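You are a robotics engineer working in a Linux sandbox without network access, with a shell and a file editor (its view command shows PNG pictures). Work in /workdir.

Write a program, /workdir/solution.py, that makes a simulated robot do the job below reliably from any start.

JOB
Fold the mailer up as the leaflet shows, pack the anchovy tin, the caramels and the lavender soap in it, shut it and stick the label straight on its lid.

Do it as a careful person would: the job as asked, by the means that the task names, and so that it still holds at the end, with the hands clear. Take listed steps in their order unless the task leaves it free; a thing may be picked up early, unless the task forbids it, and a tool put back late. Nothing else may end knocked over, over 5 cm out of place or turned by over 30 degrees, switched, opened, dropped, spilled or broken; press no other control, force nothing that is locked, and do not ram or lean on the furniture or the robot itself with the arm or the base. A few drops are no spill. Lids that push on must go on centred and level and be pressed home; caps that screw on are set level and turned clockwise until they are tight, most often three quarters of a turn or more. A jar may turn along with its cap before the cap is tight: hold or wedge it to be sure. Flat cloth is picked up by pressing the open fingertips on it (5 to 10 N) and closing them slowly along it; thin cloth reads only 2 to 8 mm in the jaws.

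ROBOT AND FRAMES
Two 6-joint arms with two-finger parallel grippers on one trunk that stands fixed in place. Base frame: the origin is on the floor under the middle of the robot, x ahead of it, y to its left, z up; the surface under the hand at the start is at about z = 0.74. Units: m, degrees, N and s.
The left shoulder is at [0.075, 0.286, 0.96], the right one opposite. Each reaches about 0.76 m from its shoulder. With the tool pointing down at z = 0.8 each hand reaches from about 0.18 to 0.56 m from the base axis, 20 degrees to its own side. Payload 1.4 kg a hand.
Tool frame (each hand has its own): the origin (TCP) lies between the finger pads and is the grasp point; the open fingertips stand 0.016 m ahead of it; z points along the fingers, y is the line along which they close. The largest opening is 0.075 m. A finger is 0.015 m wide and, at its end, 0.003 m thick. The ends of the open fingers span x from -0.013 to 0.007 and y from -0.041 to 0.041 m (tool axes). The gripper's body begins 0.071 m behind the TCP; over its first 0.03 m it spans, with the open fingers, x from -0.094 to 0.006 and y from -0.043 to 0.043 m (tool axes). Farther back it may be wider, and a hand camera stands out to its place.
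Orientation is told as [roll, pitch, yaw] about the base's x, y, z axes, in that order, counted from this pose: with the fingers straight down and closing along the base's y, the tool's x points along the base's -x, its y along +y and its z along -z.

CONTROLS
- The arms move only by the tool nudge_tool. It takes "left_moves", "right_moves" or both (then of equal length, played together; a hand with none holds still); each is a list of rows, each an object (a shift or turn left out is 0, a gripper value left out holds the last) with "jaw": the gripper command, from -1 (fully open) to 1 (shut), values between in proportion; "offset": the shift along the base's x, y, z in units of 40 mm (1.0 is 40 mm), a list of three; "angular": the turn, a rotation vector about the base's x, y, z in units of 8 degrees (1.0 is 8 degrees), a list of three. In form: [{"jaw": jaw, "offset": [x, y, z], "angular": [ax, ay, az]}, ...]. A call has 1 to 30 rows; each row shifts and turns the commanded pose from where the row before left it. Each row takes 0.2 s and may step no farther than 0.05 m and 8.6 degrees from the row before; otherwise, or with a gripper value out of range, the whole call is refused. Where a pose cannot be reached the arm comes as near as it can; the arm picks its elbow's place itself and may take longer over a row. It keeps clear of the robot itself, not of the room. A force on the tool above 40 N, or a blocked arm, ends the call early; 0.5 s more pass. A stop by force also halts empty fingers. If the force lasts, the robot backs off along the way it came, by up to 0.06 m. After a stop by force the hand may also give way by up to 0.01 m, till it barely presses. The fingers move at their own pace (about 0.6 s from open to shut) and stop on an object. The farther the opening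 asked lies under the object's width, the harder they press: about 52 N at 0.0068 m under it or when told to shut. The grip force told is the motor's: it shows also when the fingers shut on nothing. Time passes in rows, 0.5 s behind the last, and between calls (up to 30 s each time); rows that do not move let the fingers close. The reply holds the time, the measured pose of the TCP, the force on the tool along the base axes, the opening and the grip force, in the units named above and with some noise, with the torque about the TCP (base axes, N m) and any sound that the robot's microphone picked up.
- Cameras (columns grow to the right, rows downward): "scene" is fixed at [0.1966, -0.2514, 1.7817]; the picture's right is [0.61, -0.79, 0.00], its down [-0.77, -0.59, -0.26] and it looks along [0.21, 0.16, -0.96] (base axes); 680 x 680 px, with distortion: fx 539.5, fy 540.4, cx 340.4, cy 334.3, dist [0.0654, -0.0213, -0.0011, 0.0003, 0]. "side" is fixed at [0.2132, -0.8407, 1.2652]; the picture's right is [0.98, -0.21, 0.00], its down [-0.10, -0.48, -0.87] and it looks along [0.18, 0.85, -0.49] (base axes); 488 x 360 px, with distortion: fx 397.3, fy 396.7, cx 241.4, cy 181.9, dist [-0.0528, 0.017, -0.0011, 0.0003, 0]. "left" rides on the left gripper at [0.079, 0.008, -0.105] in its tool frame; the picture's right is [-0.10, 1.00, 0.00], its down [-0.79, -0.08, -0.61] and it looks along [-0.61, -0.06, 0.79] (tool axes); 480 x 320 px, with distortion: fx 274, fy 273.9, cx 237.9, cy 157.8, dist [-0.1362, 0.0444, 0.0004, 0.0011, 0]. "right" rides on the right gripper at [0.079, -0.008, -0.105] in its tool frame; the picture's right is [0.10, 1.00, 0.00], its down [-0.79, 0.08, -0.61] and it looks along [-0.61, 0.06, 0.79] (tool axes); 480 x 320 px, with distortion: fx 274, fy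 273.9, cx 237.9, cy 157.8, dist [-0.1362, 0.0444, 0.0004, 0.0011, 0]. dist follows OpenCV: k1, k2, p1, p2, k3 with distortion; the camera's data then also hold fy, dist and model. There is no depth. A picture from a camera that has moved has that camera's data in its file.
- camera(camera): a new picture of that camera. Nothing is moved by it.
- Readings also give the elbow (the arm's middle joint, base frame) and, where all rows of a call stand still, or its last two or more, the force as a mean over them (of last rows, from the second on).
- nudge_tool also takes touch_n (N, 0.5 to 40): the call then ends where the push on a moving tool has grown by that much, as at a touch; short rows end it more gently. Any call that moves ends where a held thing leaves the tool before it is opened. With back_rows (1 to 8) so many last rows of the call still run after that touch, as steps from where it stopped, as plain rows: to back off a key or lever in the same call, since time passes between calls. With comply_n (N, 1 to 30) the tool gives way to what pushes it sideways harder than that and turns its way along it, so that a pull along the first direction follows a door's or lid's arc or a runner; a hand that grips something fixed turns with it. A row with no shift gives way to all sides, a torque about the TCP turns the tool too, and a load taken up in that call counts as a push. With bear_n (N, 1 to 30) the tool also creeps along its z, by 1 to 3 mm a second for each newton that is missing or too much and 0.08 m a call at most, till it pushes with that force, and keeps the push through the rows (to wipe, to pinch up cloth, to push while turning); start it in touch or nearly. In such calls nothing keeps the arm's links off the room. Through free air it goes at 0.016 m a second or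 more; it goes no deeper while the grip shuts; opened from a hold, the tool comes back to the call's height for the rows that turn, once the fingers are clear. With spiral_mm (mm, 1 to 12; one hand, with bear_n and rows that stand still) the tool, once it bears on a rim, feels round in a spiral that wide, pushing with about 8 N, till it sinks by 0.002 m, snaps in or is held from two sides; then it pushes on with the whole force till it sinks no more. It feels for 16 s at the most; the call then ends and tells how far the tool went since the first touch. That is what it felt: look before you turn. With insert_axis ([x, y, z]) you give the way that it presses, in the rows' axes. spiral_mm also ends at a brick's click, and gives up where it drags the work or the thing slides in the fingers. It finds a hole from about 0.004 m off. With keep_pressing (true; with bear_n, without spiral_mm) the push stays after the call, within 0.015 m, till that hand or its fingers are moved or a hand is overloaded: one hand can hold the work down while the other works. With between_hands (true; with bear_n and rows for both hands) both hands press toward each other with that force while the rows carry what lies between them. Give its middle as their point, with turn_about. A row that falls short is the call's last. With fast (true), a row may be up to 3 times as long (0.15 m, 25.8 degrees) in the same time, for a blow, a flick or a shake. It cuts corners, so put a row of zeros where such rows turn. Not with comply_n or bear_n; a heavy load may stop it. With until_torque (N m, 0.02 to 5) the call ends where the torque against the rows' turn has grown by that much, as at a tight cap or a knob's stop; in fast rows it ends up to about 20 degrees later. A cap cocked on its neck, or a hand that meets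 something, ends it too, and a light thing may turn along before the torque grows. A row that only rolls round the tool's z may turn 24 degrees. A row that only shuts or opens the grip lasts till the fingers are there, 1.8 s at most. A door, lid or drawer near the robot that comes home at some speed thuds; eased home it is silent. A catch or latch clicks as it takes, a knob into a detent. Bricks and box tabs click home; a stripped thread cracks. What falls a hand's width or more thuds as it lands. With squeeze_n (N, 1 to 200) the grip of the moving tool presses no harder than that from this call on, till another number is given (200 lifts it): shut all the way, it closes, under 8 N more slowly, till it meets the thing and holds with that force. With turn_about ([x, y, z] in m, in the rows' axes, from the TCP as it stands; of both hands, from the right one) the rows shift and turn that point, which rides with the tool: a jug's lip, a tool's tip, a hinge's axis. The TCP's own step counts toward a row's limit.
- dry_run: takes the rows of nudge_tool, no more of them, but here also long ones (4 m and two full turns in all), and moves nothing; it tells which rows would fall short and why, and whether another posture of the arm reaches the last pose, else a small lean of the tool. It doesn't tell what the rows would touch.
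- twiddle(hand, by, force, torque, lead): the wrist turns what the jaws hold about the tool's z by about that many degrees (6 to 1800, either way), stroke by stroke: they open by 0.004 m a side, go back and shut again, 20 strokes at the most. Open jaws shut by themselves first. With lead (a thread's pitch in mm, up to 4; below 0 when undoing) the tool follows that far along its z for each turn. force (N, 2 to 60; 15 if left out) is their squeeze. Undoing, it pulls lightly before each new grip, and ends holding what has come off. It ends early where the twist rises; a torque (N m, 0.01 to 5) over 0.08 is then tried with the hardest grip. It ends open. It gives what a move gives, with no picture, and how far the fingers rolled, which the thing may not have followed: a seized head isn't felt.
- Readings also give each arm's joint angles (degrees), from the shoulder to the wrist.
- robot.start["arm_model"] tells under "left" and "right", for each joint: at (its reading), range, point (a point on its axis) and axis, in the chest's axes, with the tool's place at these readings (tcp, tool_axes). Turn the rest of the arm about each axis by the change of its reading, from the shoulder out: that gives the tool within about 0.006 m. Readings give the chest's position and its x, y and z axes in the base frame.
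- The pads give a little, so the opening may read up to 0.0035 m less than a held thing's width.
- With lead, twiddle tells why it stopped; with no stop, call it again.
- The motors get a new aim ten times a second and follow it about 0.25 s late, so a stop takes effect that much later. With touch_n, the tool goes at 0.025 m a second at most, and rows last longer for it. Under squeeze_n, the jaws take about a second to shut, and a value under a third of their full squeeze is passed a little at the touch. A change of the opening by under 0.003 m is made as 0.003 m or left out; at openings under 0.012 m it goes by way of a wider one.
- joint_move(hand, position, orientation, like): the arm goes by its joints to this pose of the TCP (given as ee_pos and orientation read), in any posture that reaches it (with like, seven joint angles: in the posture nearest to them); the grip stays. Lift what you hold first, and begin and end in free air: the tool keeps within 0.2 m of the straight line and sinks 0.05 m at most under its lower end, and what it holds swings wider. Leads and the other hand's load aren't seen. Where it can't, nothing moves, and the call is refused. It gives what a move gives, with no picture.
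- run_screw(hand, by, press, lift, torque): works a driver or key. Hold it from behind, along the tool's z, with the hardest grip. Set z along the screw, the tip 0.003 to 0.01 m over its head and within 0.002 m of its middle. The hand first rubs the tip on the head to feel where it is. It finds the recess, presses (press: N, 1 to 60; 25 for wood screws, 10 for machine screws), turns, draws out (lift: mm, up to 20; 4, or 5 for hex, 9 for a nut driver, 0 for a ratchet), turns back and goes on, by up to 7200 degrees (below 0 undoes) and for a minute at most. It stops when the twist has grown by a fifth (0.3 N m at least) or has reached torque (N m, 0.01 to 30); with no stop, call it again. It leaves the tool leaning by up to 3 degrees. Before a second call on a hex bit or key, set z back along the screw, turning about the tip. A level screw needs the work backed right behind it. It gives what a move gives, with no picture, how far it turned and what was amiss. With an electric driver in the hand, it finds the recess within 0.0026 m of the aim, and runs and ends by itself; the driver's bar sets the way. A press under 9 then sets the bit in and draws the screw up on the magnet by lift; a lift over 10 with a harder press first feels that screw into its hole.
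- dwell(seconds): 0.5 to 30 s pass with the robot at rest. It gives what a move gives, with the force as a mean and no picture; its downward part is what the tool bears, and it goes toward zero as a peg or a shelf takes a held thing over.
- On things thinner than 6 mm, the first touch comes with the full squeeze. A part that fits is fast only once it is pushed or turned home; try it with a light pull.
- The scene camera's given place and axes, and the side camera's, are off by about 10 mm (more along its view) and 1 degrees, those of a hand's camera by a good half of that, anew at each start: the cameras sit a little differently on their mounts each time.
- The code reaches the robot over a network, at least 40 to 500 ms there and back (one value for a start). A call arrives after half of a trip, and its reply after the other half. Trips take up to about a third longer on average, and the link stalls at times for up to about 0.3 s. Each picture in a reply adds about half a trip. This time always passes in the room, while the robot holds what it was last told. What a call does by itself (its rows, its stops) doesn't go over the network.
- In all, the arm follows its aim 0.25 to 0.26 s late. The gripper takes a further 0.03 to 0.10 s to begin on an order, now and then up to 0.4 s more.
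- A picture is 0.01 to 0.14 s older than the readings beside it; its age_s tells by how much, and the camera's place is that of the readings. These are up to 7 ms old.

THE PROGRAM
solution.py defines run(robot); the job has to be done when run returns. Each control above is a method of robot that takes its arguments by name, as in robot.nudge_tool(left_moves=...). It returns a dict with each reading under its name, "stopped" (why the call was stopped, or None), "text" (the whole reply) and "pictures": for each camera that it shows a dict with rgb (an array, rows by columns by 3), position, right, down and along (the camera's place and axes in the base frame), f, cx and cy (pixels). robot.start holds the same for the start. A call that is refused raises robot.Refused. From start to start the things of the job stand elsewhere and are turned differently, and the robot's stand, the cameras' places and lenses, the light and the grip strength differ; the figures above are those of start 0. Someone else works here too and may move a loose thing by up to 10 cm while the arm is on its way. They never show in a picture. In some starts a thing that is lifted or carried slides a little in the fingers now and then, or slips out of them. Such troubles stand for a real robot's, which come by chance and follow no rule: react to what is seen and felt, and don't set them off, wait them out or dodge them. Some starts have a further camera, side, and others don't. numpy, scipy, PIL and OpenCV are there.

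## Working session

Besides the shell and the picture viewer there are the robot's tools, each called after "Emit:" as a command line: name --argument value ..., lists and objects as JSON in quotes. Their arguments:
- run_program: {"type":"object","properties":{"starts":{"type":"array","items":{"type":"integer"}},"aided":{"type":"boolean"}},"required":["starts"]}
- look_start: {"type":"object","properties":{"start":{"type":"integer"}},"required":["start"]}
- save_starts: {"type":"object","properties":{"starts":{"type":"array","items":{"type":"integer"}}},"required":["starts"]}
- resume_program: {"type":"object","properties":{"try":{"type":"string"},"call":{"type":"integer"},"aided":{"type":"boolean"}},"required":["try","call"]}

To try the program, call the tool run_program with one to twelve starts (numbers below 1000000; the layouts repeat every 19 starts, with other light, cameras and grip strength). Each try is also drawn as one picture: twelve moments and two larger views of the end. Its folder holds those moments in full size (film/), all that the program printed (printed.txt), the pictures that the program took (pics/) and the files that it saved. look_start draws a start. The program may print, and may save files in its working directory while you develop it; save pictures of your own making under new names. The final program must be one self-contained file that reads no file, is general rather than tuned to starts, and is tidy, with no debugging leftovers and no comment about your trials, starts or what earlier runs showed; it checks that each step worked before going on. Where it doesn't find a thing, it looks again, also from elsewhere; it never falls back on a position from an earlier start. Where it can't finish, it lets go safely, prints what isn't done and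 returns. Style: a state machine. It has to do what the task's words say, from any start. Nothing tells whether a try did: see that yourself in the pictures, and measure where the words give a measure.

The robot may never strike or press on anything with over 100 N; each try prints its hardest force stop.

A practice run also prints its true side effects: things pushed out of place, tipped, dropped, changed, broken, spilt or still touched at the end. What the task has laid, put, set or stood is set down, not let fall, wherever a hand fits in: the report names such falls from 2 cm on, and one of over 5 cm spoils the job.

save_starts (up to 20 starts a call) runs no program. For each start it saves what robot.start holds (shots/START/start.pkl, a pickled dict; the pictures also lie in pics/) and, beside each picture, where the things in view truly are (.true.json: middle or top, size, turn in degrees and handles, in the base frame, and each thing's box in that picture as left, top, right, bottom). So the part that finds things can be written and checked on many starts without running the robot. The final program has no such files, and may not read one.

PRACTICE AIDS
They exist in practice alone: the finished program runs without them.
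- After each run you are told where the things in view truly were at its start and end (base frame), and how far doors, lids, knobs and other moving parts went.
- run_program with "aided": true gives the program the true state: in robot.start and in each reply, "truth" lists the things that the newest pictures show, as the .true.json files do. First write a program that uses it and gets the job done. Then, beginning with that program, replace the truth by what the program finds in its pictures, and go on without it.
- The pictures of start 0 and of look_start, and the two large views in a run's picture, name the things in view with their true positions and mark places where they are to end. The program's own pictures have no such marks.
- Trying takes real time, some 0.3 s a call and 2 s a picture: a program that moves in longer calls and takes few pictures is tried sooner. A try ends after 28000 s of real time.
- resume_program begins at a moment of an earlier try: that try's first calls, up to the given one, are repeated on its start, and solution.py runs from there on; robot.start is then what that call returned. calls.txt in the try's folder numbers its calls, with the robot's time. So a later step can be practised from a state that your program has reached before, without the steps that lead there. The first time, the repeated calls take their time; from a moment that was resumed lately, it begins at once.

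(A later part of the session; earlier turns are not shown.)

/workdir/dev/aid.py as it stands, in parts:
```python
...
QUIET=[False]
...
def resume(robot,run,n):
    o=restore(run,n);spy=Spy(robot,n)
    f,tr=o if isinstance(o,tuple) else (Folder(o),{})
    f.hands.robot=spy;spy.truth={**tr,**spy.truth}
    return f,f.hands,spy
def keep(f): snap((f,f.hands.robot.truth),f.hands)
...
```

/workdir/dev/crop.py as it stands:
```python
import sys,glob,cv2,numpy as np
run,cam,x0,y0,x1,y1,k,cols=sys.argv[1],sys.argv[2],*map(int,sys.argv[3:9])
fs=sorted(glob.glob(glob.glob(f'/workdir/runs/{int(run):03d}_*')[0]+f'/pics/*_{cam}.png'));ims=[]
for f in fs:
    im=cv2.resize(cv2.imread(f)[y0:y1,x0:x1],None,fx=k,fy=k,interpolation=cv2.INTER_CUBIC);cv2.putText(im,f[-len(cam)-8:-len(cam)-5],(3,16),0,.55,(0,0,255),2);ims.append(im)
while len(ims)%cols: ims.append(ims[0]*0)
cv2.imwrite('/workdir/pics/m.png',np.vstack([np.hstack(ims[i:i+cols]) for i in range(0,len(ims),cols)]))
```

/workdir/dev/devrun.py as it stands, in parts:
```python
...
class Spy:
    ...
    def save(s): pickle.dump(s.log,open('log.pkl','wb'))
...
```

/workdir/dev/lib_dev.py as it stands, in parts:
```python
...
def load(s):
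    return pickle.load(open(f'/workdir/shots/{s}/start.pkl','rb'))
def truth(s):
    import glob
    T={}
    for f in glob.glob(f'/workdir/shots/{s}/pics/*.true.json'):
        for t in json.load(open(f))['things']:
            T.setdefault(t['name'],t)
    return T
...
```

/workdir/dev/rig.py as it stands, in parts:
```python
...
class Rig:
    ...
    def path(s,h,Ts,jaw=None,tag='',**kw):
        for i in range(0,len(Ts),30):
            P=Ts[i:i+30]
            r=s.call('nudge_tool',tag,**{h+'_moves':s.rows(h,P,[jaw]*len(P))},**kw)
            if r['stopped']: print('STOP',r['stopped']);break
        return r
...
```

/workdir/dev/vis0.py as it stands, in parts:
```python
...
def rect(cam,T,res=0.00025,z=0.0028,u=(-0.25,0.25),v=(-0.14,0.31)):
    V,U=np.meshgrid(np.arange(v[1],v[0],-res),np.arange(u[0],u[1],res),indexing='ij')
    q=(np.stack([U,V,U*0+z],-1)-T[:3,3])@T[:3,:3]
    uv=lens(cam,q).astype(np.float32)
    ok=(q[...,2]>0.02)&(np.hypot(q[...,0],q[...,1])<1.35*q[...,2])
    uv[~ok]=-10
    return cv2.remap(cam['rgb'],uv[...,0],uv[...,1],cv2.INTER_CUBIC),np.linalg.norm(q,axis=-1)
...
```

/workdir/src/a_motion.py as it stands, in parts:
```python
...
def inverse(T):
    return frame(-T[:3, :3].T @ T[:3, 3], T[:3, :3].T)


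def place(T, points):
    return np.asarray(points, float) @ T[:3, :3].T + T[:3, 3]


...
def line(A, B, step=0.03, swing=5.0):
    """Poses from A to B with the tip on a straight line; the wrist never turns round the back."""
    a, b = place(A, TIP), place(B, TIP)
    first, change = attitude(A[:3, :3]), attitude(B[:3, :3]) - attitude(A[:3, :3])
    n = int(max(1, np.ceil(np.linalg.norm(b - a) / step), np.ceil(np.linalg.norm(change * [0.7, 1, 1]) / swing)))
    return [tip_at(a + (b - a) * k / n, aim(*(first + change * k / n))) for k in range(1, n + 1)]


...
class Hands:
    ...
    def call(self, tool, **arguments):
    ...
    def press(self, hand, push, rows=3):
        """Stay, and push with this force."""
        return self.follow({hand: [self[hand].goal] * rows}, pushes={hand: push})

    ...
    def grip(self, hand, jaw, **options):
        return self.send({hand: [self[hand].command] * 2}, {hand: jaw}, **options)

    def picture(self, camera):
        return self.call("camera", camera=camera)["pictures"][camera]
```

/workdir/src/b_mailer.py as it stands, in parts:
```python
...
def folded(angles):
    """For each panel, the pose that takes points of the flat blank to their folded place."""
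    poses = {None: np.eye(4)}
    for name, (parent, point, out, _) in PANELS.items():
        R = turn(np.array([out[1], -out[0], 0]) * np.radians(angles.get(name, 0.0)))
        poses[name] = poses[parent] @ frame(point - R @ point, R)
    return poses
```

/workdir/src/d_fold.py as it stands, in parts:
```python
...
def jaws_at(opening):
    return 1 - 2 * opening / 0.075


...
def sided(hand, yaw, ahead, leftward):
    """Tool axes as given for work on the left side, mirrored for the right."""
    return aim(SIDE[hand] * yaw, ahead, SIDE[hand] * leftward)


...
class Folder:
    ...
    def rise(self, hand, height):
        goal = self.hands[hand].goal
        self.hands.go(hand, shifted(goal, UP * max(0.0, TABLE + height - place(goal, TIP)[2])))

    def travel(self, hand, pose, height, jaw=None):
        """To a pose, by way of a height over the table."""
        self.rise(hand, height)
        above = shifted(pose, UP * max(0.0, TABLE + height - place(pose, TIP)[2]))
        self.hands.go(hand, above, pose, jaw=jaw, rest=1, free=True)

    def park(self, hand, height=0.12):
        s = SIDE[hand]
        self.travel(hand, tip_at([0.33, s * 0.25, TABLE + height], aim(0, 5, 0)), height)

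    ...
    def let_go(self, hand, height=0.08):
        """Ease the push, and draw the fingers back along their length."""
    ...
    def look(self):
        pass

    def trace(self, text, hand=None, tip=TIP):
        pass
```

```bash
cd /workdir; python3 -c "
import pickle
L=pickle.load(open('runs/041_start5/log.pkl','rb'))
for l in L[4:7]:
    r=l['r'];print(l['n'],[k for k in r if 'left' not in k and 'right' not in k]);print([x for x in r['text'].split('\n') if not x.startswith(('left','right','chest'))])
"; cat > solution.py <<'E'
import sys; sys.path.insert(0,'/workdir/dev')
from aid import *
def run(robot):
    QUIET[0]=True
    f,hs,spy=resume(robot,41,389)
    try:
        h='right';s=-1
        T=lambda t:f.trace(f'{t} {hs[h].opening} {[x for x in hs.reply["text"].split(chr(10)) if not x.startswith(("left","right","chest","clock"))]}',h)
        hs.grip(h,jaws_at(0.03),squeeze_n=200)
        f.rise(h,0.085);T('up');f.let_go('left',0.1);f.park('left');f.look();keep(f)
        R=aim(-30,24,10)
        hs.go(h,f.at([0,s*0.095,0.078],R,SPINE),jaw=SHUT,rest=2,free=True);hs[h].contact=SPINE
        hs.go(h,f.at([0,s*0.095,0.067],R,SPINE),step=0.004,push=-2*UP,rest=1);T('on top')
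        for F in (8,15,25):
            hs.press(h,-F*UP,4);T(f'press {F}')
        f.let_go(h,0.05);T('off');f.park(h);f.look();keep(f)
    except Trouble as e: print('TROUBLE',e)
    finally: spy.save()
E
```

```text
389 ['stopped', 'text', 'clock', 'chest position', 'chest axes', 'truth', 'pictures']
['clock: 692.7']
390 ['stopped', 'text', 'clock', 'chest position', 'chest axes', 'truth', 'pictures']
['clock: 694.1']
391 ['stopped', 'text', 'clock', 'chest position', 'chest axes', 'truth', 'pictures']
['clock: 696.8']
```

Emit:
resume_program --try "runs/041_start5" --call 389 --aided true

```text
start 5: the program ran to its end; ended at 722 s after 21 calls; force stops 0; side effects: none; picture: runs/042_start5/film.png
truly, at the start (base frame, m): mailer middle [0.387, -0.059, 0.741], turned -102.0 degrees; anchovy tin middle [0.393, 0.273, 0.749], turned -74.0 degrees; mailer inside top [0.391, -0.06, 0.743], turned -102.0 degrees; caramels middle [0.613, 0.199, 0.749], turned 107.0 degrees; lavender soap middle [0.326, -0.37, 0.749], turned 77.0 degrees; label middle [0.448, -0.416, 0.815], turned -95.0 degrees; mailer left front ear middle [0.326, 0.078, 0.741], turned to -0.0 degrees (shut 90.0, open 0.0); mailer front wall middle [0.299, -0.04, 0.741], turned to 0.0 degrees (shut 90.0, open 0.0); mailer left outer wall middle [0.415, 0.068, 0.741], turned to -0.0 degrees (shut 90.0, open 0.0); mailer right front ear middle [0.274, -0.159, 0.741], turned to -0.0 degrees (shut 90.0, open 0.0); mailer left wall top middle [0.422, 0.102, 0.741], turned to 0.0 degrees (shut 90.0, open 0.0); mailer right outer wall middle [0.359, -0.186, 0.741], turned to -0.0 degrees (shut 90.0, open 0.0); mailer right wall top middle [0.352, -0.22, 0.741], turned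 to 0.0 degrees (shut 90.0, open 0.0); mailer left inner wall middle [0.429, 0.135, 0.741], turned to 0.0 degrees (shut 90.0, open 0.0); mailer right inner wall middle [0.345, -0.254, 0.741], turned to 0.0 degrees (shut 90.0, open 0.0); mailer right back ear middle [0.448, -0.197, 0.741], turned to 0.0 degrees (shut 90.0, open 0.0)
truly, at the end (base frame, m): mailer middle [0.383, -0.007, 0.741], turned -96.0 degrees; anchovy tin middle [0.393, 0.273, 0.749], turned -74.0 degrees; mailer inside top [0.387, -0.008, 0.743], turned -96.0 degrees; caramels middle [0.61, 0.179, 0.749], turned 107.0 degrees; lavender soap middle [0.326, -0.37, 0.749], turned 77.0 degrees; label middle [0.448, -0.416, 0.815], turned -95.0 degrees; mailer right wall top middle [0.368, -0.143, 0.795], turned to 49.4 degrees (shut 90.0, open 0.0); mailer right inner wall middle [0.371, -0.113, 0.806], turned to 62.4 degrees (shut 90.0, open 0.0); mailer left inner wall middle [0.404, 0.191, 0.742], turned to -0.0 degrees (shut 90.0, open 0.0); mailer right outer wall middle [0.37, -0.125, 0.766], turned to 51.9 degrees (shut 90.0, open 0.0); mailer left wall top middle [0.4, 0.157, 0.742], turned to -0.0 degrees (shut 90.0, open 0.0); mailer right lid wing middle [0.454, -0.126, 0.86], turned to 0.0 degrees (shut 90.0, open 0.0); mailer right front ear middle [0.334, -0.1, 0.776], turned to 84.7 degrees (shut 90.0, open 0.0); mailer left front ear middle [0.355, 0.094, 0.776], turned to 83.8 degrees (shut 90.0, open 0.0); mailer right back ear middle [0.411, -0.109, 0.776], turned to 82.8 degrees (shut 90.0, open 0.0); mailer left outer wall middle [0.397, 0.122, 0.742], turned to 0.0 degrees (shut 90.0, open 0.0)
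truly, parts that move: mailer left front ear turns from 90 (shut) to 0 (open) degrees: -0 at the start, -0 to 84.1 on the way, 83.8 at the end; mailer front wall turns from 90 (shut) to 0 (open) degrees: 0 at the start, 0 to 86.7 on the way, 80.3 at the end; mailer left outer wall turns from 90 (shut) to 0 (open) degrees: -0 at the start, -0 to -0 on the way, 0 at the end; mailer right front ear turns from 90 (shut) to 0 (open) degrees: -0 at the start, -0 to 90.6 on the way, 84.7 at the end; mailer left wall top turns from 90 (shut) to 0 (open) degrees: 0 at the start, 0 to 0 on the way, -0 at the end; mailer right outer wall turns from 90 (shut) to 0 (open) degrees: -0 at the start, -0 to 90.5 on the way, 51.9 at the end; mailer right wall top turns from 90 (shut) to 0 (open) degrees: 0 at the start, 0 to 91.8 on the way, 49.4 at the end; mailer left inner wall turns from 90 (shut) to 0 (open) degrees: 0 at the start, 0 to 0 on the way, -0 at the end
[391] up 0.0296 [] r [  1.2 -87.8  86.8] miss [-9.2 -3.2 -1.8] felt [-1.9 -0.4  1.2] | BW=84 FW=87 LBE=82 LFE=84 RBE=90? RFE=90 RIW=109 ROW=90 RWT=70 | 382 -11 741 y-6 t0
[398] see  | BW=84 FW=86 LBE=81? LFE=84? RBE=90? RFE=90 RIW=109 ROW=90 RWT=70 | 382 -11 741 y-6 t0
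--- snapshot at call 398
[400] on top 0.0 [] r [  -1.3 -100.3   67.2] miss [6.2 2.1 1.4] felt [ 1.1  0.6 -2.9] | BW=84 FW=86 LBE=81? LFE=84? RBE=90? RFE=90 RIW=109 ROW=90 RWT=70 | 382 -11 741 y-6 t0
[401] press 8 0.0 [] r [  -1.8 -101.    66.3] miss [6.6 2.8 2.3] felt [ 1.   0.5 -8.8] | BW=83 FW=83 LBE=81? LFE=84? RBE=90? RFE=90 RIW=109 ROW=90 RWT=70 | 382 -11 741 y-6 t0
[402] press 15 0.0 [] r [  -2.6 -101.8   65.3] miss [7.4 3.7 3.3] felt [  1.1   0.7 -16.5] | BW=83 FW=83 LBE=81? LFE=84? RBE=90? RFE=90 RIW=109 ROW=90 RWT=69 | 382 -11 741 y-6 t0
[403] press 25 0.0 [] r [  -7.5 -106.1   59.2] miss [12.4  8.   9.4] felt [  0.9   0.5 -24.6] | BW=83 FW=83 LBE=81? LFE=84? RBE=90? RFE=91 RIW=110 ROW=90 RWT=69 | 382 -11 741 y-6 t0
[406] off 0.0 [] r [ -11.5 -101.6  122.6] miss [-5.9 -5.2 -6.1] felt [-1.  -1.  -0.1] | BW=78 FW=80 LBE=81? LFE=84? RBE=90? RFE=85 RIW=62 ROW=52 RWT=49 | 383 -7 741 y-6 t0
[410] see  | BW=78 FW=80 LBE=81? LFE=84 RBE=83 RFE=85 RIW=62 ROW=52 RWT=49 | 383 -7 741 y-6 t0
--- snapshot at call 410
```

```bash
cd /workdir; cat > solution.py <<'E'
import sys; sys.path.insert(0,'/workdir/dev')
from aid import *
def run(robot):
    QUIET[0]=True
    f,hs,spy=resume(robot,42,398)
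    try:
        h='right';s=-1
        T=lambda t:f.trace(f'{t} {[x for x in hs.reply["text"].split(chr(10)) if not x.startswith(("left","right","chest","clock"))]}',h,hs[h].contact)
        f.travel(h,f.at([-0.03,s*0.13,0.11],sided(h,0,22,-30)),0.10)
        def peek():
            f.travel('left',f.at([-0.012,-0.045,0.085],aim(-90,8,-10)),0.12,OPEN);hs.picture('left');f.park('left')
        peek()
        R,edge=sided(h,90,0,-46),np.array([-0.016,0,0.004]);hs[h].contact=edge
        f.travel(h,f.at([0,s*0.093,0.08],R,edge),0.10,jaws_at(0.03))
        hs.go(h,f.at([0,s*0.093,0.068],R,edge),step=0.004,push=-2*UP,rest=1);T('on top')
        for F in (8,15,22,30):
            hs.press(h,-F*UP,4);T(f'press {F}')
        hs.press(h,-2*UP,4);T('eased');f.rise(h,0.1);T('off');f.travel(h,f.at([-0.03,s*0.13,0.11],sided(h,0,22,-30)),0.10);peek();f.park(h);f.look();keep(f)
    except Trouble as e: print('TROUBLE',e)
    finally: spy.save()
E
```

```text
(no output)
```

Emit:
resume_program --try "runs/042_start5" --call 398 --aided true

```text
start 5: the program ran to its end; ended at 756 s after 27 calls; force stops 0; side effects: none; picture: runs/043_start5/film.png
truly, at the start (base frame, m): mailer middle [0.387, -0.059, 0.741], turned -102.0 degrees; anchovy tin middle [0.393, 0.273, 0.749], turned -74.0 degrees; mailer inside top [0.391, -0.06, 0.743], turned -102.0 degrees; caramels middle [0.613, 0.199, 0.749], turned 107.0 degrees; lavender soap middle [0.326, -0.37, 0.749], turned 77.0 degrees; label middle [0.448, -0.416, 0.815], turned -95.0 degrees; mailer left front ear middle [0.326, 0.078, 0.741], turned to -0.0 degrees (shut 90.0, open 0.0); mailer front wall middle [0.299, -0.04, 0.741], turned to 0.0 degrees (shut 90.0, open 0.0); mailer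 left outer wall middle [0.415, 0.068, 0.741], turned to -0.0 degrees (shut 90.0, open 0.0); mailer right front ear middle [0.274, -0.159, 0.741], turned to -0.0 degrees (shut 90.0, open 0.0); mailer left wall top middle [0.422, 0.102, 0.741], turned to 0.0 degrees (shut 90.0, open 0.0); mailer right outer wall middle [0.359, -0.186, 0.741], turned to -0.0 degrees (shut 90.0, open 0.0); mailer right wall top middle [0.352, -0.22, 0.741], turned to 0.0 degrees (shut 90.0, open 0.0); mailer left inner wall middle [0.429, 0.135, 0.741], turned to 0.0 degrees (shut 90.0, open 0.0); mailer right inner wall middle [0.345, -0.254, 0.741], turned to 0.0 degrees (shut 90.0, open 0.0); mailer right back ear middle [0.448, -0.197, 0.741], turned to 0.0 degrees (shut 90.0, open 0.0)
truly, at the end (base frame, m): mailer middle [0.382, -0.01, 0.741], turned -96.0 degrees; anchovy tin middle [0.393, 0.273, 0.749], turned -74.0 degrees; mailer inside top [0.386, -0.01, 0.743], turned -96.0 degrees; caramels middle [0.61, 0.179, 0.749], turned 107.0 degrees; lavender soap middle [0.326, -0.37, 0.749], turned 77.0 degrees; label middle [0.448, -0.416, 0.815], turned -95.0 degrees; mailer right wall top middle [0.368, -0.146, 0.795], turned to 48.8 degrees (shut 90.0, open 0.0); mailer right inner wall middle [0.371, -0.115, 0.806], turned to 64.2 degrees (shut 90.0, open 0.0); mailer left inner wall middle [0.403, 0.188, 0.742], turned to -0.0 degrees (shut 90.0, open 0.0); mailer right outer wall middle [0.37, -0.127, 0.766], turned to 51.9 degrees (shut 90.0, open 0.0); mailer right lid wing middle [0.455, -0.128, 0.86], turned to 0.0 degrees (shut 90.0, open 0.0); mailer right front ear middle [0.334, -0.103, 0.776], turned to 84.7 degrees (shut 90.0, open 0.0); mailer left wall top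 middle [0.399, 0.154, 0.742], turned to -0.0 degrees (shut 90.0, open 0.0); mailer right back ear middle [0.412, -0.112, 0.776], turned to 82.8 degrees (shut 90.0, open 0.0); mailer left front ear middle [0.354, 0.091, 0.776], turned to 83.9 degrees (shut 90.0, open 0.0); mailer left outer wall middle [0.395, 0.119, 0.742], turned to 0.0 degrees (shut 90.0, open 0.0)
truly, parts that move: mailer left front ear turns from 90 (shut) to 0 (open) degrees: -0 at the start, -0 to 84.1 on the way, 83.9 at the end; mailer front wall turns from 90 (shut) to 0 (open) degrees: 0 at the start, 0 to 86.7 on the way, 80.3 at the end; mailer left outer wall turns from 90 (shut) to 0 (open) degrees: -0 at the start, -0 to -0 on the way, 0 at the end; mailer right front ear turns from 90 (shut) to 0 (open) degrees: -0 at the start, -0 to 90.7 on the way, 84.7 at the end; mailer left wall top turns from 90 (shut) to 0 (open) degrees: 0 at the start, 0 to 0 on the way, -0 at the end; mailer right outer wall turns from 90 (shut) to 0 (open) degrees: -0 at the start, -0 to 90.5 on the way, 51.9 at the end; mailer right wall top turns from 90 (shut) to 0 (open) degrees: 0 at the start, 0 to 69.6 on the way, 48.8 at the end; mailer left inner wall turns from 90 (shut) to 0 (open) degrees: 0 at the start, 0 to 0 on the way, -0 at the end
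[408] on top [] r [ -3.6 -92.8  66.7] miss [ 3.6 -0.2  1.3] felt [ 0.6 -0.3 -1.6] | BW=84 FW=86 LBE=81? LFE=84? RBE=90 RFE=90 RIW=109 ROW=90 RWT=70 | 382 -11 741 y-6 t0
[409] press 8 [] r [ -3.  -93.1  65.5] miss [3.  0.1 2.5] felt [ 0.  -0.9 -7. ] | BW=83 FW=83 LBE=81? LFE=84? RBE=90 RFE=90 RIW=109 ROW=90 RWT=70 | 382 -11 741 y-6 t0
[410] press 15 [] r [ -3.6 -93.5  64.2] miss [3.6 0.5 3.8] felt [ -0.1  -0.9 -14.1] | BW=83 FW=83 LBE=81? LFE=84? RBE=91 RFE=91 RIW=109 ROW=90 RWT=69 | 382 -11 741 y-6 t0
[411] press 22 [] r [ -6.7 -94.7  61.5] miss [6.7 1.7 6.5] felt [ -0.   -1.  -20.7] | BW=83 FW=83 LBE=81? LFE=84? RBE=91 RFE=91 RIW=109 ROW=90 RWT=69 | 382 -11 741 y-6 t0
[412] press 30 [] r [ -8.4 -96.   57.8] miss [ 8.4  3.  10.2] felt [ -0.   -0.8 -28.3] | BW=83 FW=83 LBE=81? LFE=84? RBE=91 RFE=91 RIW=109 ROW=90 RWT=69 | 382 -11 741 y-6 t0
[414] off [] r [  5.8 -88.7 104. ] miss [-5.8 -4.3 -7.9] felt [-0.2 -0.9 -0.6] | BW=78 FW=80 LBE=81? LFE=84? RBE=83 RFE=85 RIW=64 ROW=52 RWT=49 | 382 -10 741 y-6 t0
[425] see  | BW=78 FW=80 LBE=81? LFE=84 RBE=83 RFE=85 RIW=64 ROW=52 RWT=49 | 382 -10 741 y-6 t0
--- snapshot at call 425
```

```bash
cd /workdir; ls runs/043*/pics; python3 dev/crop.py 43 left 0 0 480 320 3 1; python3 -c "
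import cv2
a=cv2.imread('pics/m.png');n=a.shape[0]//960;print(n);cv2.imwrite('pics/m.png',a[(n-2)*960:(n-1)*960])
import pickle
L=pickle.load(open('runs/043_start5/log.pkl','rb'))
for l in L[6:18]:
    r=l['r'];print(l['n'],l['name'],[(t['name'][13:],t['now']) for t in r['truth'] if 'now' in t and 'right' in t['name'] and 'wall' in t['name']])
"
```

```text
462_side.json
462_side.png
467_left.json
467_left.png
484_left.json
484_left.png
489_scene.json
489_scene.png
490_side.json
490_side.png
2
405 nudge_tool [('wall top', 69.5), ('outer wall', 89.8), ('inner wall', 109.1)]
406 nudge_tool [('wall top', 69.5), ('outer wall', 89.8), ('inner wall', 109.1)]
407 nudge_tool [('wall top', 69.5), ('inner wall', 109.1), ('outer wall', 89.8)]
408 nudge_tool [('wall top', 69.5), ('inner wall', 109.0), ('outer wall', 89.8)]
409 nudge_tool [('wall top', 69.6), ('inner wall', 108.9), ('outer wall', 89.9)]
410 nudge_tool [('wall top', 69.1), ('inner wall', 109.4), ('outer wall', 90.4)]
411 nudge_tool [('wall top', 69.1), ('inner wall', 109.3), ('outer wall', 90.5)]
412 nudge_tool [('wall top', 69.2), ('inner wall', 109.2), ('outer wall', 90.5)]
413 nudge_tool [('wall top', 69.4), ('inner wall', 108.8), ('outer wall', 89.9)]
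414 nudge_tool [('inner wall', 64.2), ('wall top', 48.8), ('outer wall', 51.9)]
415 nudge_tool [('inner wall', 64.2), ('wall top', 48.8), ('outer wall', 51.9)]
416 nudge_tool [('inner wall', 64.2), ('wall top', 48.8), ('outer wall', 51.9)]
```

View /workdir/pics/m.png

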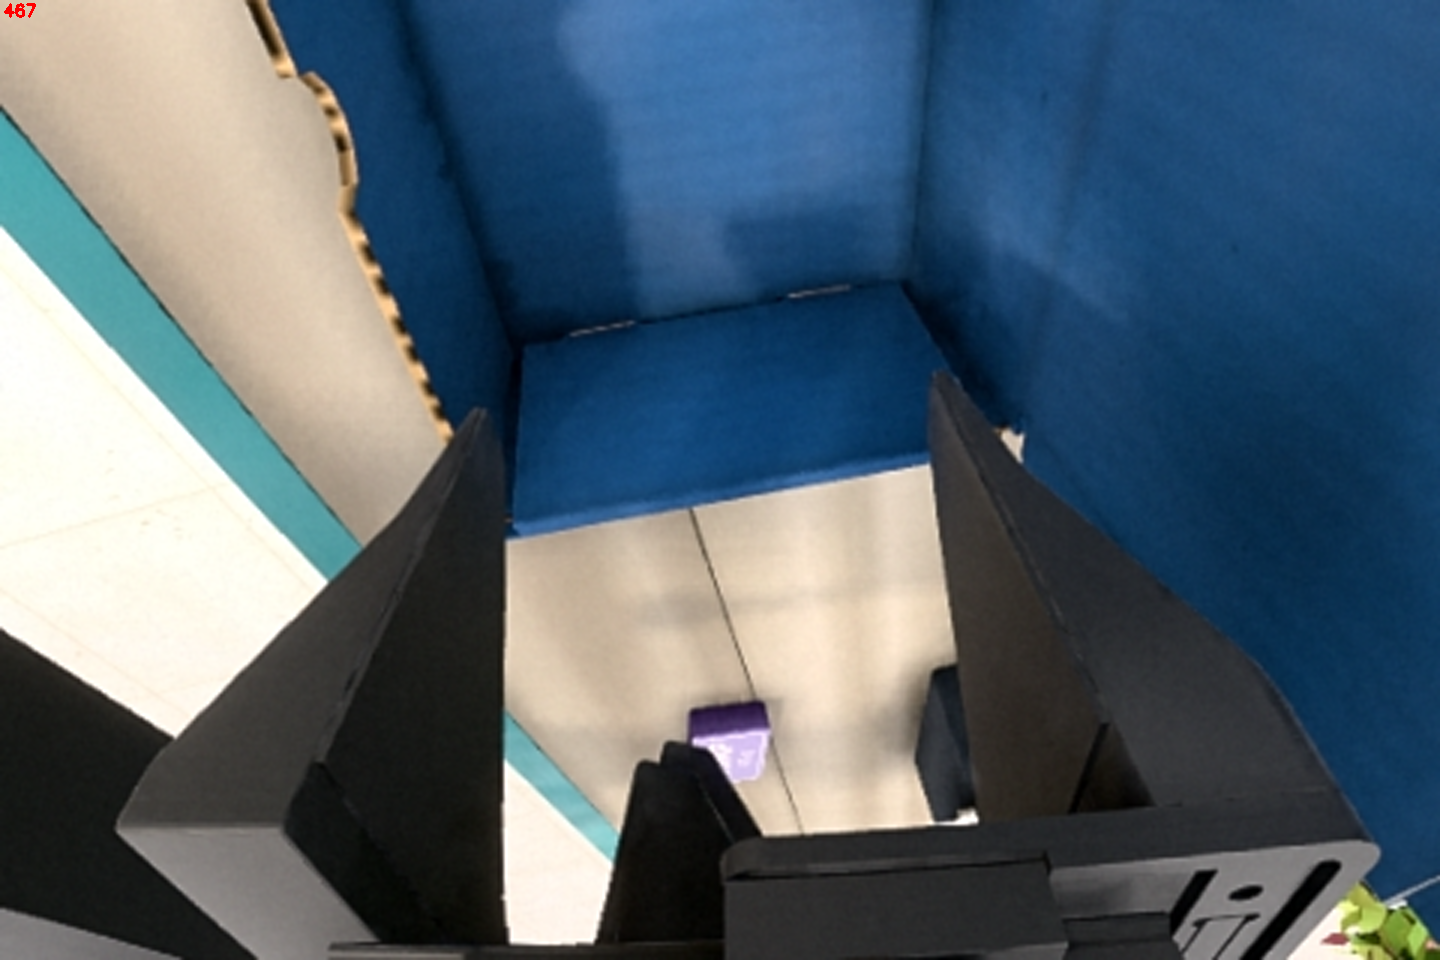

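```bash
cd /workdir/dev; cat > t8.py <<'E'
import pickle,numpy as np,cv2,vis0
out=pickle.load(open('/tmp/fits.pkl','rb'))
tiles=[]
for (u0,u1,v0,v1) in ((0.080,0.110,-0.062,0.062),(0.210,0.240,-0.062,0.062)):
    best=[]
    for L,c,T,n,e in out:
      for sg in (1,-1):
        cam=L['r']['pictures'][c];p=np.array([sg*(u0+u1)/2,0,0]);q=(p-T[:3,3])@T[:3,:3]
        if q[2]>0 and abs(q[0]/q[2])<.6 and -.5<q[1]/q[2]<.1: best.append((np.linalg.norm(q),L['n'],sg,cam,T))
    best.sort(key=lambda b:b[0])
    for d,n,sg,cam,T in best[:3]:
        im,_=vis0.rect(cam,T,0.0001,u=(u0,u1) if sg>0 else (-u1,-u0),v=(v0,v1))
        if sg<0: im=im[:,::-1]
        im=np.ascontiguousarray(im[:1240,:300,::-1]);print(d,n,sg,T[:3,3])
        for k in range(0,300,50): cv2.line(im,(k,0),(k,12),(0,0,255),1);cv2.line(im,(k,610),(k,630),(0,0,255),1);cv2.putText(im,str(int(round(u0*1000+k/10))),(k,28),0,.45,(0,0,255))
        for k in range(20,1240,100): cv2.putText(im,str(int(62-k/10)),(2,k+4),0,.4,(0,255,255));cv2.line(im,(25,k),(35,k),(0,255,255))
        tiles.append(im[:660])
cv2.imwrite('/workdir/pics/m.png',np.hstack(tiles))
E
python3 t8.py
```

```text
0.20747711987964695 85 -1 [-0.06478357 -0.09089848  0.18404127]
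0.20873423887061957 29 -1 [-0.07385906 -0.12765537  0.16378996]
0.2148598309721213 74 1 [ 0.15117124 -0.09244355  0.18564409]
0.2603901449342667 85 -1 [-0.06478357 -0.09089848  0.18404127]
0.2649800722969839 16 -1 [-0.13841975 -0.17802036  0.17614498]
0.27094132964564277 82 -1 [-0.06003276 -0.07808439  0.20024445]
```

View /workdir/pics/m.png

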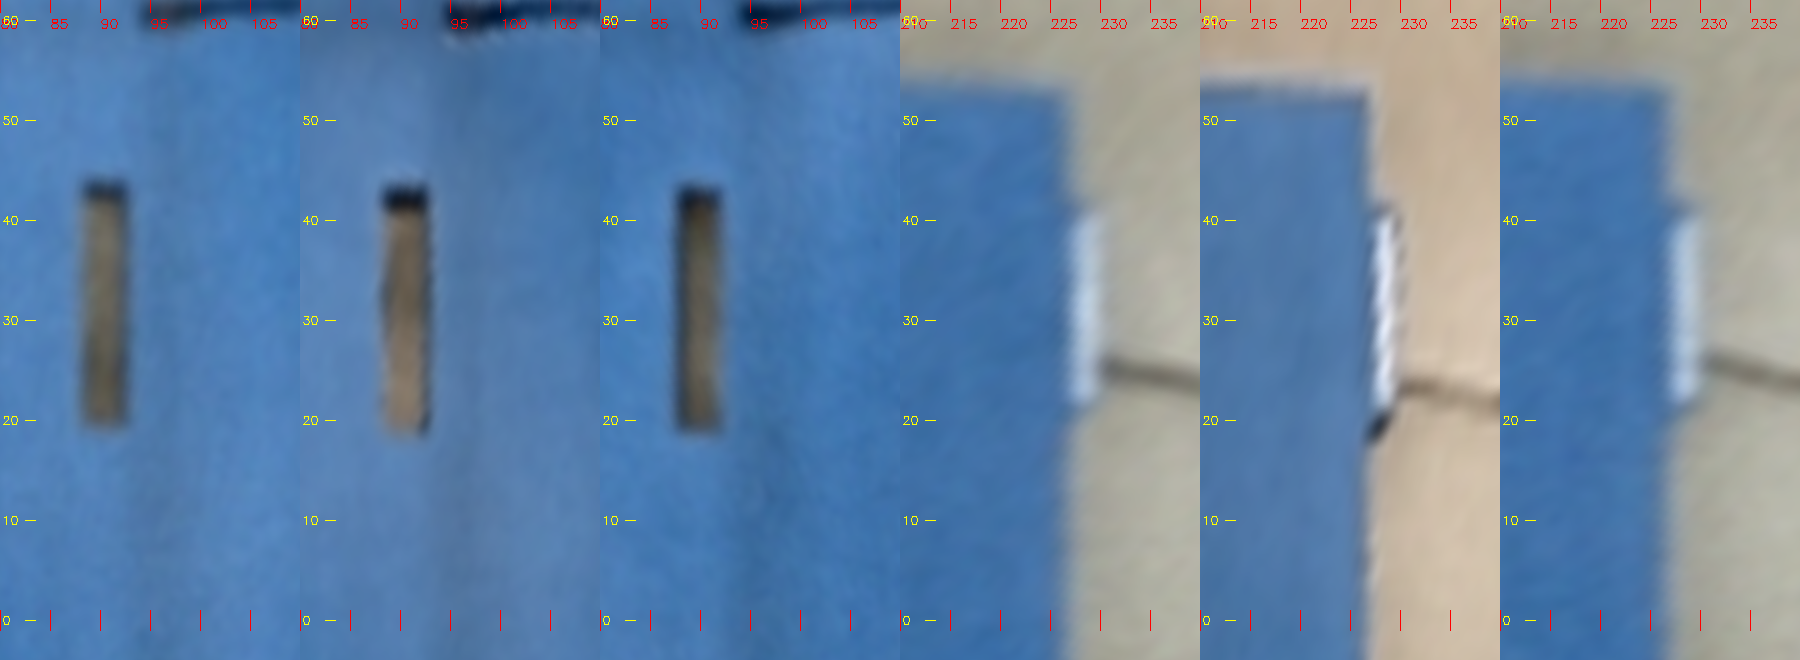

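```bash
cd /workdir; cat > solution.py <<'E'
import sys; sys.path.insert(0,'/workdir/dev')
from aid import *
def run(robot):
    QUIET[0]=True
    f,hs,spy=resume(robot,41,388)
    try:
        h='right';s=-1
        def T(t):
            r=hs.reply;A=[spy.truth['mailer right '+n]['now'] for n in ('outer wall','wall top','inner wall')]
            P=folded(dict(zip(('right outer','right top','right inner'),A)))['right inner']
            print(spy.n,t,r['right_opening'],r['right_grip_force'],A,'tab',place(P,[0,-0.2298,CARD/2])[1:]*1e3,'tip',place(inverse(f.box),hs[h].tip)[1:]*1e3,[x for x in r["text"].split(chr(10)) if not x.startswith(("left","right","chest","clock"))])
        def P(y,z=0.013): return f.at([-0.008,s*y,z],aim(0,24,0))
        for o in (0.023,0.020,0.017,0.014,0.011):
            hs.go(h,P(0.0995-o/2),jaw=jaws_at(o),rest=3,squeeze_n=30);T('o')
        keep(f)
        hs.go(h,P(0.095),jaw=SHUT,rest=3);T('shut')
        hs.press(h,-10*UP,4);T('down')
        for F in (15,8,4,2):
            hs.grip(h,SHUT,squeeze_n=F);hs.call('dwell',seconds=0.5);T(f'F{F}')
        hs.press(h,0*UP,3)
        hs.grip(h,jaws_at(0.016),squeeze_n=200);T('open')
        for k in range(3): hs.call('dwell',seconds=10);T('wait')
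    except Trouble as e: print('TROUBLE',e)
    finally: spy.save()
E
```

```text
(no output)
```

Emit:
resume_program --try "runs/041_start5" --call 388 --aided true

```text
start 5: the program ran to its end; ended at 747 s after 20 calls; force stops 0; side effects: gp box right side is still touched; gp box right inner is still touched; gp box left back ear is still touched; picture: runs/044_start5/film.png
truly, at the start (base frame, m): mailer middle [0.387, -0.059, 0.741], turned -102.0 degrees; anchovy tin middle [0.393, 0.273, 0.749], turned -74.0 degrees; mailer inside top [0.391, -0.06, 0.743], turned -102.0 degrees; caramels middle [0.613, 0.199, 0.749], turned 107.0 degrees; lavender soap middle [0.326, -0.37, 0.749], turned 77.0 degrees; label middle [0.448, -0.416, 0.815], turned -95.0 degrees; mailer left front ear middle [0.326, 0.078, 0.741], turned to -0.0 degrees (shut 90.0, open 0.0); mailer front wall middle [0.299, -0.04, 0.741], turned to 0.0 degrees (shut 90.0, open 0.0); mailer left outer wall middle [0.415, 0.068, 0.741], turned to -0.0 degrees (shut 90.0, open 0.0); mailer right front ear middle [0.274, -0.159, 0.741], turned to -0.0 degrees (shut 90.0, open 0.0); mailer left wall top middle [0.422, 0.102, 0.741], turned to 0.0 degrees (shut 90.0, open 0.0); mailer right outer wall middle [0.359, -0.186, 0.741], turned to -0.0 degrees (shut 90.0, open 0.0); mailer right wall top middle [0.352, -0.22, 0.741], turned to 0.0 degrees (shut 90.0, open 0.0); mailer left inner wall middle [0.429, 0.135, 0.741], turned to 0.0 degrees (shut 90.0, open 0.0); mailer right inner wall middle [0.345, -0.254, 0.741], turned to 0.0 degrees (shut 90.0, open 0.0); mailer right back ear middle [0.448, -0.197, 0.741], turned to 0.0 degrees (shut 90.0,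 open 0.0)
truly, at the end (base frame, m): mailer middle [0.381, -0.016, 0.742], turned -95.0 degrees; anchovy tin middle [0.393, 0.273, 0.749], turned -74.0 degrees; mailer inside top [0.385, -0.016, 0.744], turned -95.0 degrees; caramels middle [0.61, 0.179, 0.749], turned 107.0 degrees; lavender soap middle [0.326, -0.37, 0.749], turned 77.0 degrees; label middle [0.448, -0.416, 0.815], turned -95.0 degrees; mailer right outer wall middle [0.372, -0.114, 0.774], turned to 89.5 degrees (shut 90.0, open 0.0); mailer right inner wall middle [0.373, -0.104, 0.777], turned to 103.5 degrees (shut 90.0, open 0.0); mailer right front ear middle [0.337, -0.107, 0.775], turned to 89.5 degrees (shut 90.0, open 0.0); mailer right wall top middle [0.373, -0.111, 0.807], turned to 69.8 degrees (shut 90.0, open 0.0); mailer left front ear middle [0.354, 0.085, 0.775], turned to 83.6 degrees (shut 90.0, open 0.0); mailer left back ear middle [0.427, 0.08, 0.775], turned to 80.2 degrees (shut 90.0, open 0.0); mailer left outer wall middle [0.393, 0.114, 0.742], turned to 0.1 degrees (shut 90.0, open 0.0); mailer left lid wing middle [0.465, 0.088, 0.862], turned to 1.3 degrees (shut 90.0, open 0.0); mailer left wall top middle [0.396, 0.149, 0.742], turned to -0.0 degrees (shut 90.0, open 0.0); mailer front wall middle [0.319, -0.01, 0.774], turned to 84.0 degrees (shut 90.0, open 0.0)
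truly, parts that move: mailer left front ear turns from 90 (shut) to 0 (open) degrees: -0 at the start, -0 to 84.1 on the way, 83.6 at the end; mailer front wall turns from 90 (shut) to 0 (open) degrees: 0 at the start, 0 to 86.7 on the way, 84 at the end; mailer left outer wall turns from 90 (shut) to 0 (open) degrees: -0 at the start, -0 to 0.1 on the way, 0.1 at the end; mailer right front ear turns from 90 (shut) to 0 (open) degrees: -0 at the start, -0 to 90 on the way, 89.5 at the end; mailer left wall top turns from 90 (shut) to 0 (open) degrees: 0 at the start, 0 to 0 on the way, -0 at the end; mailer right outer wall turns from 90 (shut) to 0 (open) degrees: -0 at the start, -0 to 90.4 on the way, 89.5 at the end; mailer right wall top turns from 90 (shut) to 0 (open) degrees: 0 at the start, 0 to 91.8 on the way, 69.8 at the end; mailer left inner wall turns from 90 (shut) to 0 (open) degrees: 0 at the start, 0 to 0 on the way, 0 at the end
389 o 0.024 10.1 [90.0, 85.9, 78.4] tab [-74.7   5.6] tip [-87.2  13.6] []
   [390] STOPPED stopped in row 4 (right hand): the held thing left the tool; the commanded pose is now the measured one
390 o 0.0198 0.8 [89.1, 74.9, 94.5] tab [-80.4   5.9] tip [-90.4  14.6] ['stopped in row 4 (right hand): the held thing left the tool; the commanded pose is now the measured one']
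391 o 0.016 5.9 [89.9, 72.2, 100.3] tab [-83.7   5.5] tip [-90.   14.6] []
   [392] STOPPED stopped in row 2 (right hand): the held thing left the tool; the commanded pose is now the measured one
392 o 0.0142 0.6 [89.5, 70.6, 104.4] tab [-86.5   5.4] tip [-90.4  14. ] ['stopped in row 2 (right hand): the held thing left the tool; the commanded pose is now the measured one']
393 o 0.0112 0.2 [89.9, 69.4, 109.4] tab [-90.6   5.3] tip [-92.4  13.8] []
--- snapshot at call 393
394 shut 0.0086 37.6 [90.0, 69.6, 110.5] tab [-91.9   5.2] tip [-94.   13.6] []
395 down 0.0086 37.9 [90.0, 69.5, 110.5] tab [-91.8   5.2] tip [-94.7  12.8] []
397 F15 0.0086 37.7 [90.0, 69.5, 110.5] tab [-91.8   5.2] tip [-94.8  12.7] []
399 F8 0.0086 37.9 [90.0, 69.5, 110.5] tab [-91.8   5.2] tip [-94.9  12.7] []
401 F4 0.0086 37.8 [90.0, 69.5, 110.5] tab [-91.8   5.2] tip [-94.9  12.7] []
403 F2 0.0086 37.2 [90.0, 69.5, 110.5] tab [-91.8   5.2] tip [-95.   12.7] []
405 open 0.0156 0.8 [89.5, 69.6, 103.7] tab [-84.7   5.7] tip [-94.8  13.5] []
406 wait 0.0156 0.7 [89.5, 69.8, 103.6] tab [-84.8   5.7] tip [-95.3  13.7] []
407 wait 0.0156 1.2 [89.5, 69.8, 103.5] tab [-84.7   5.7] tip [-95.7  14. ] []
408 wait 0.0156 0.9 [89.5, 69.8, 103.5] tab [-84.7   5.7] tip [-95.9  14.3] []
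```

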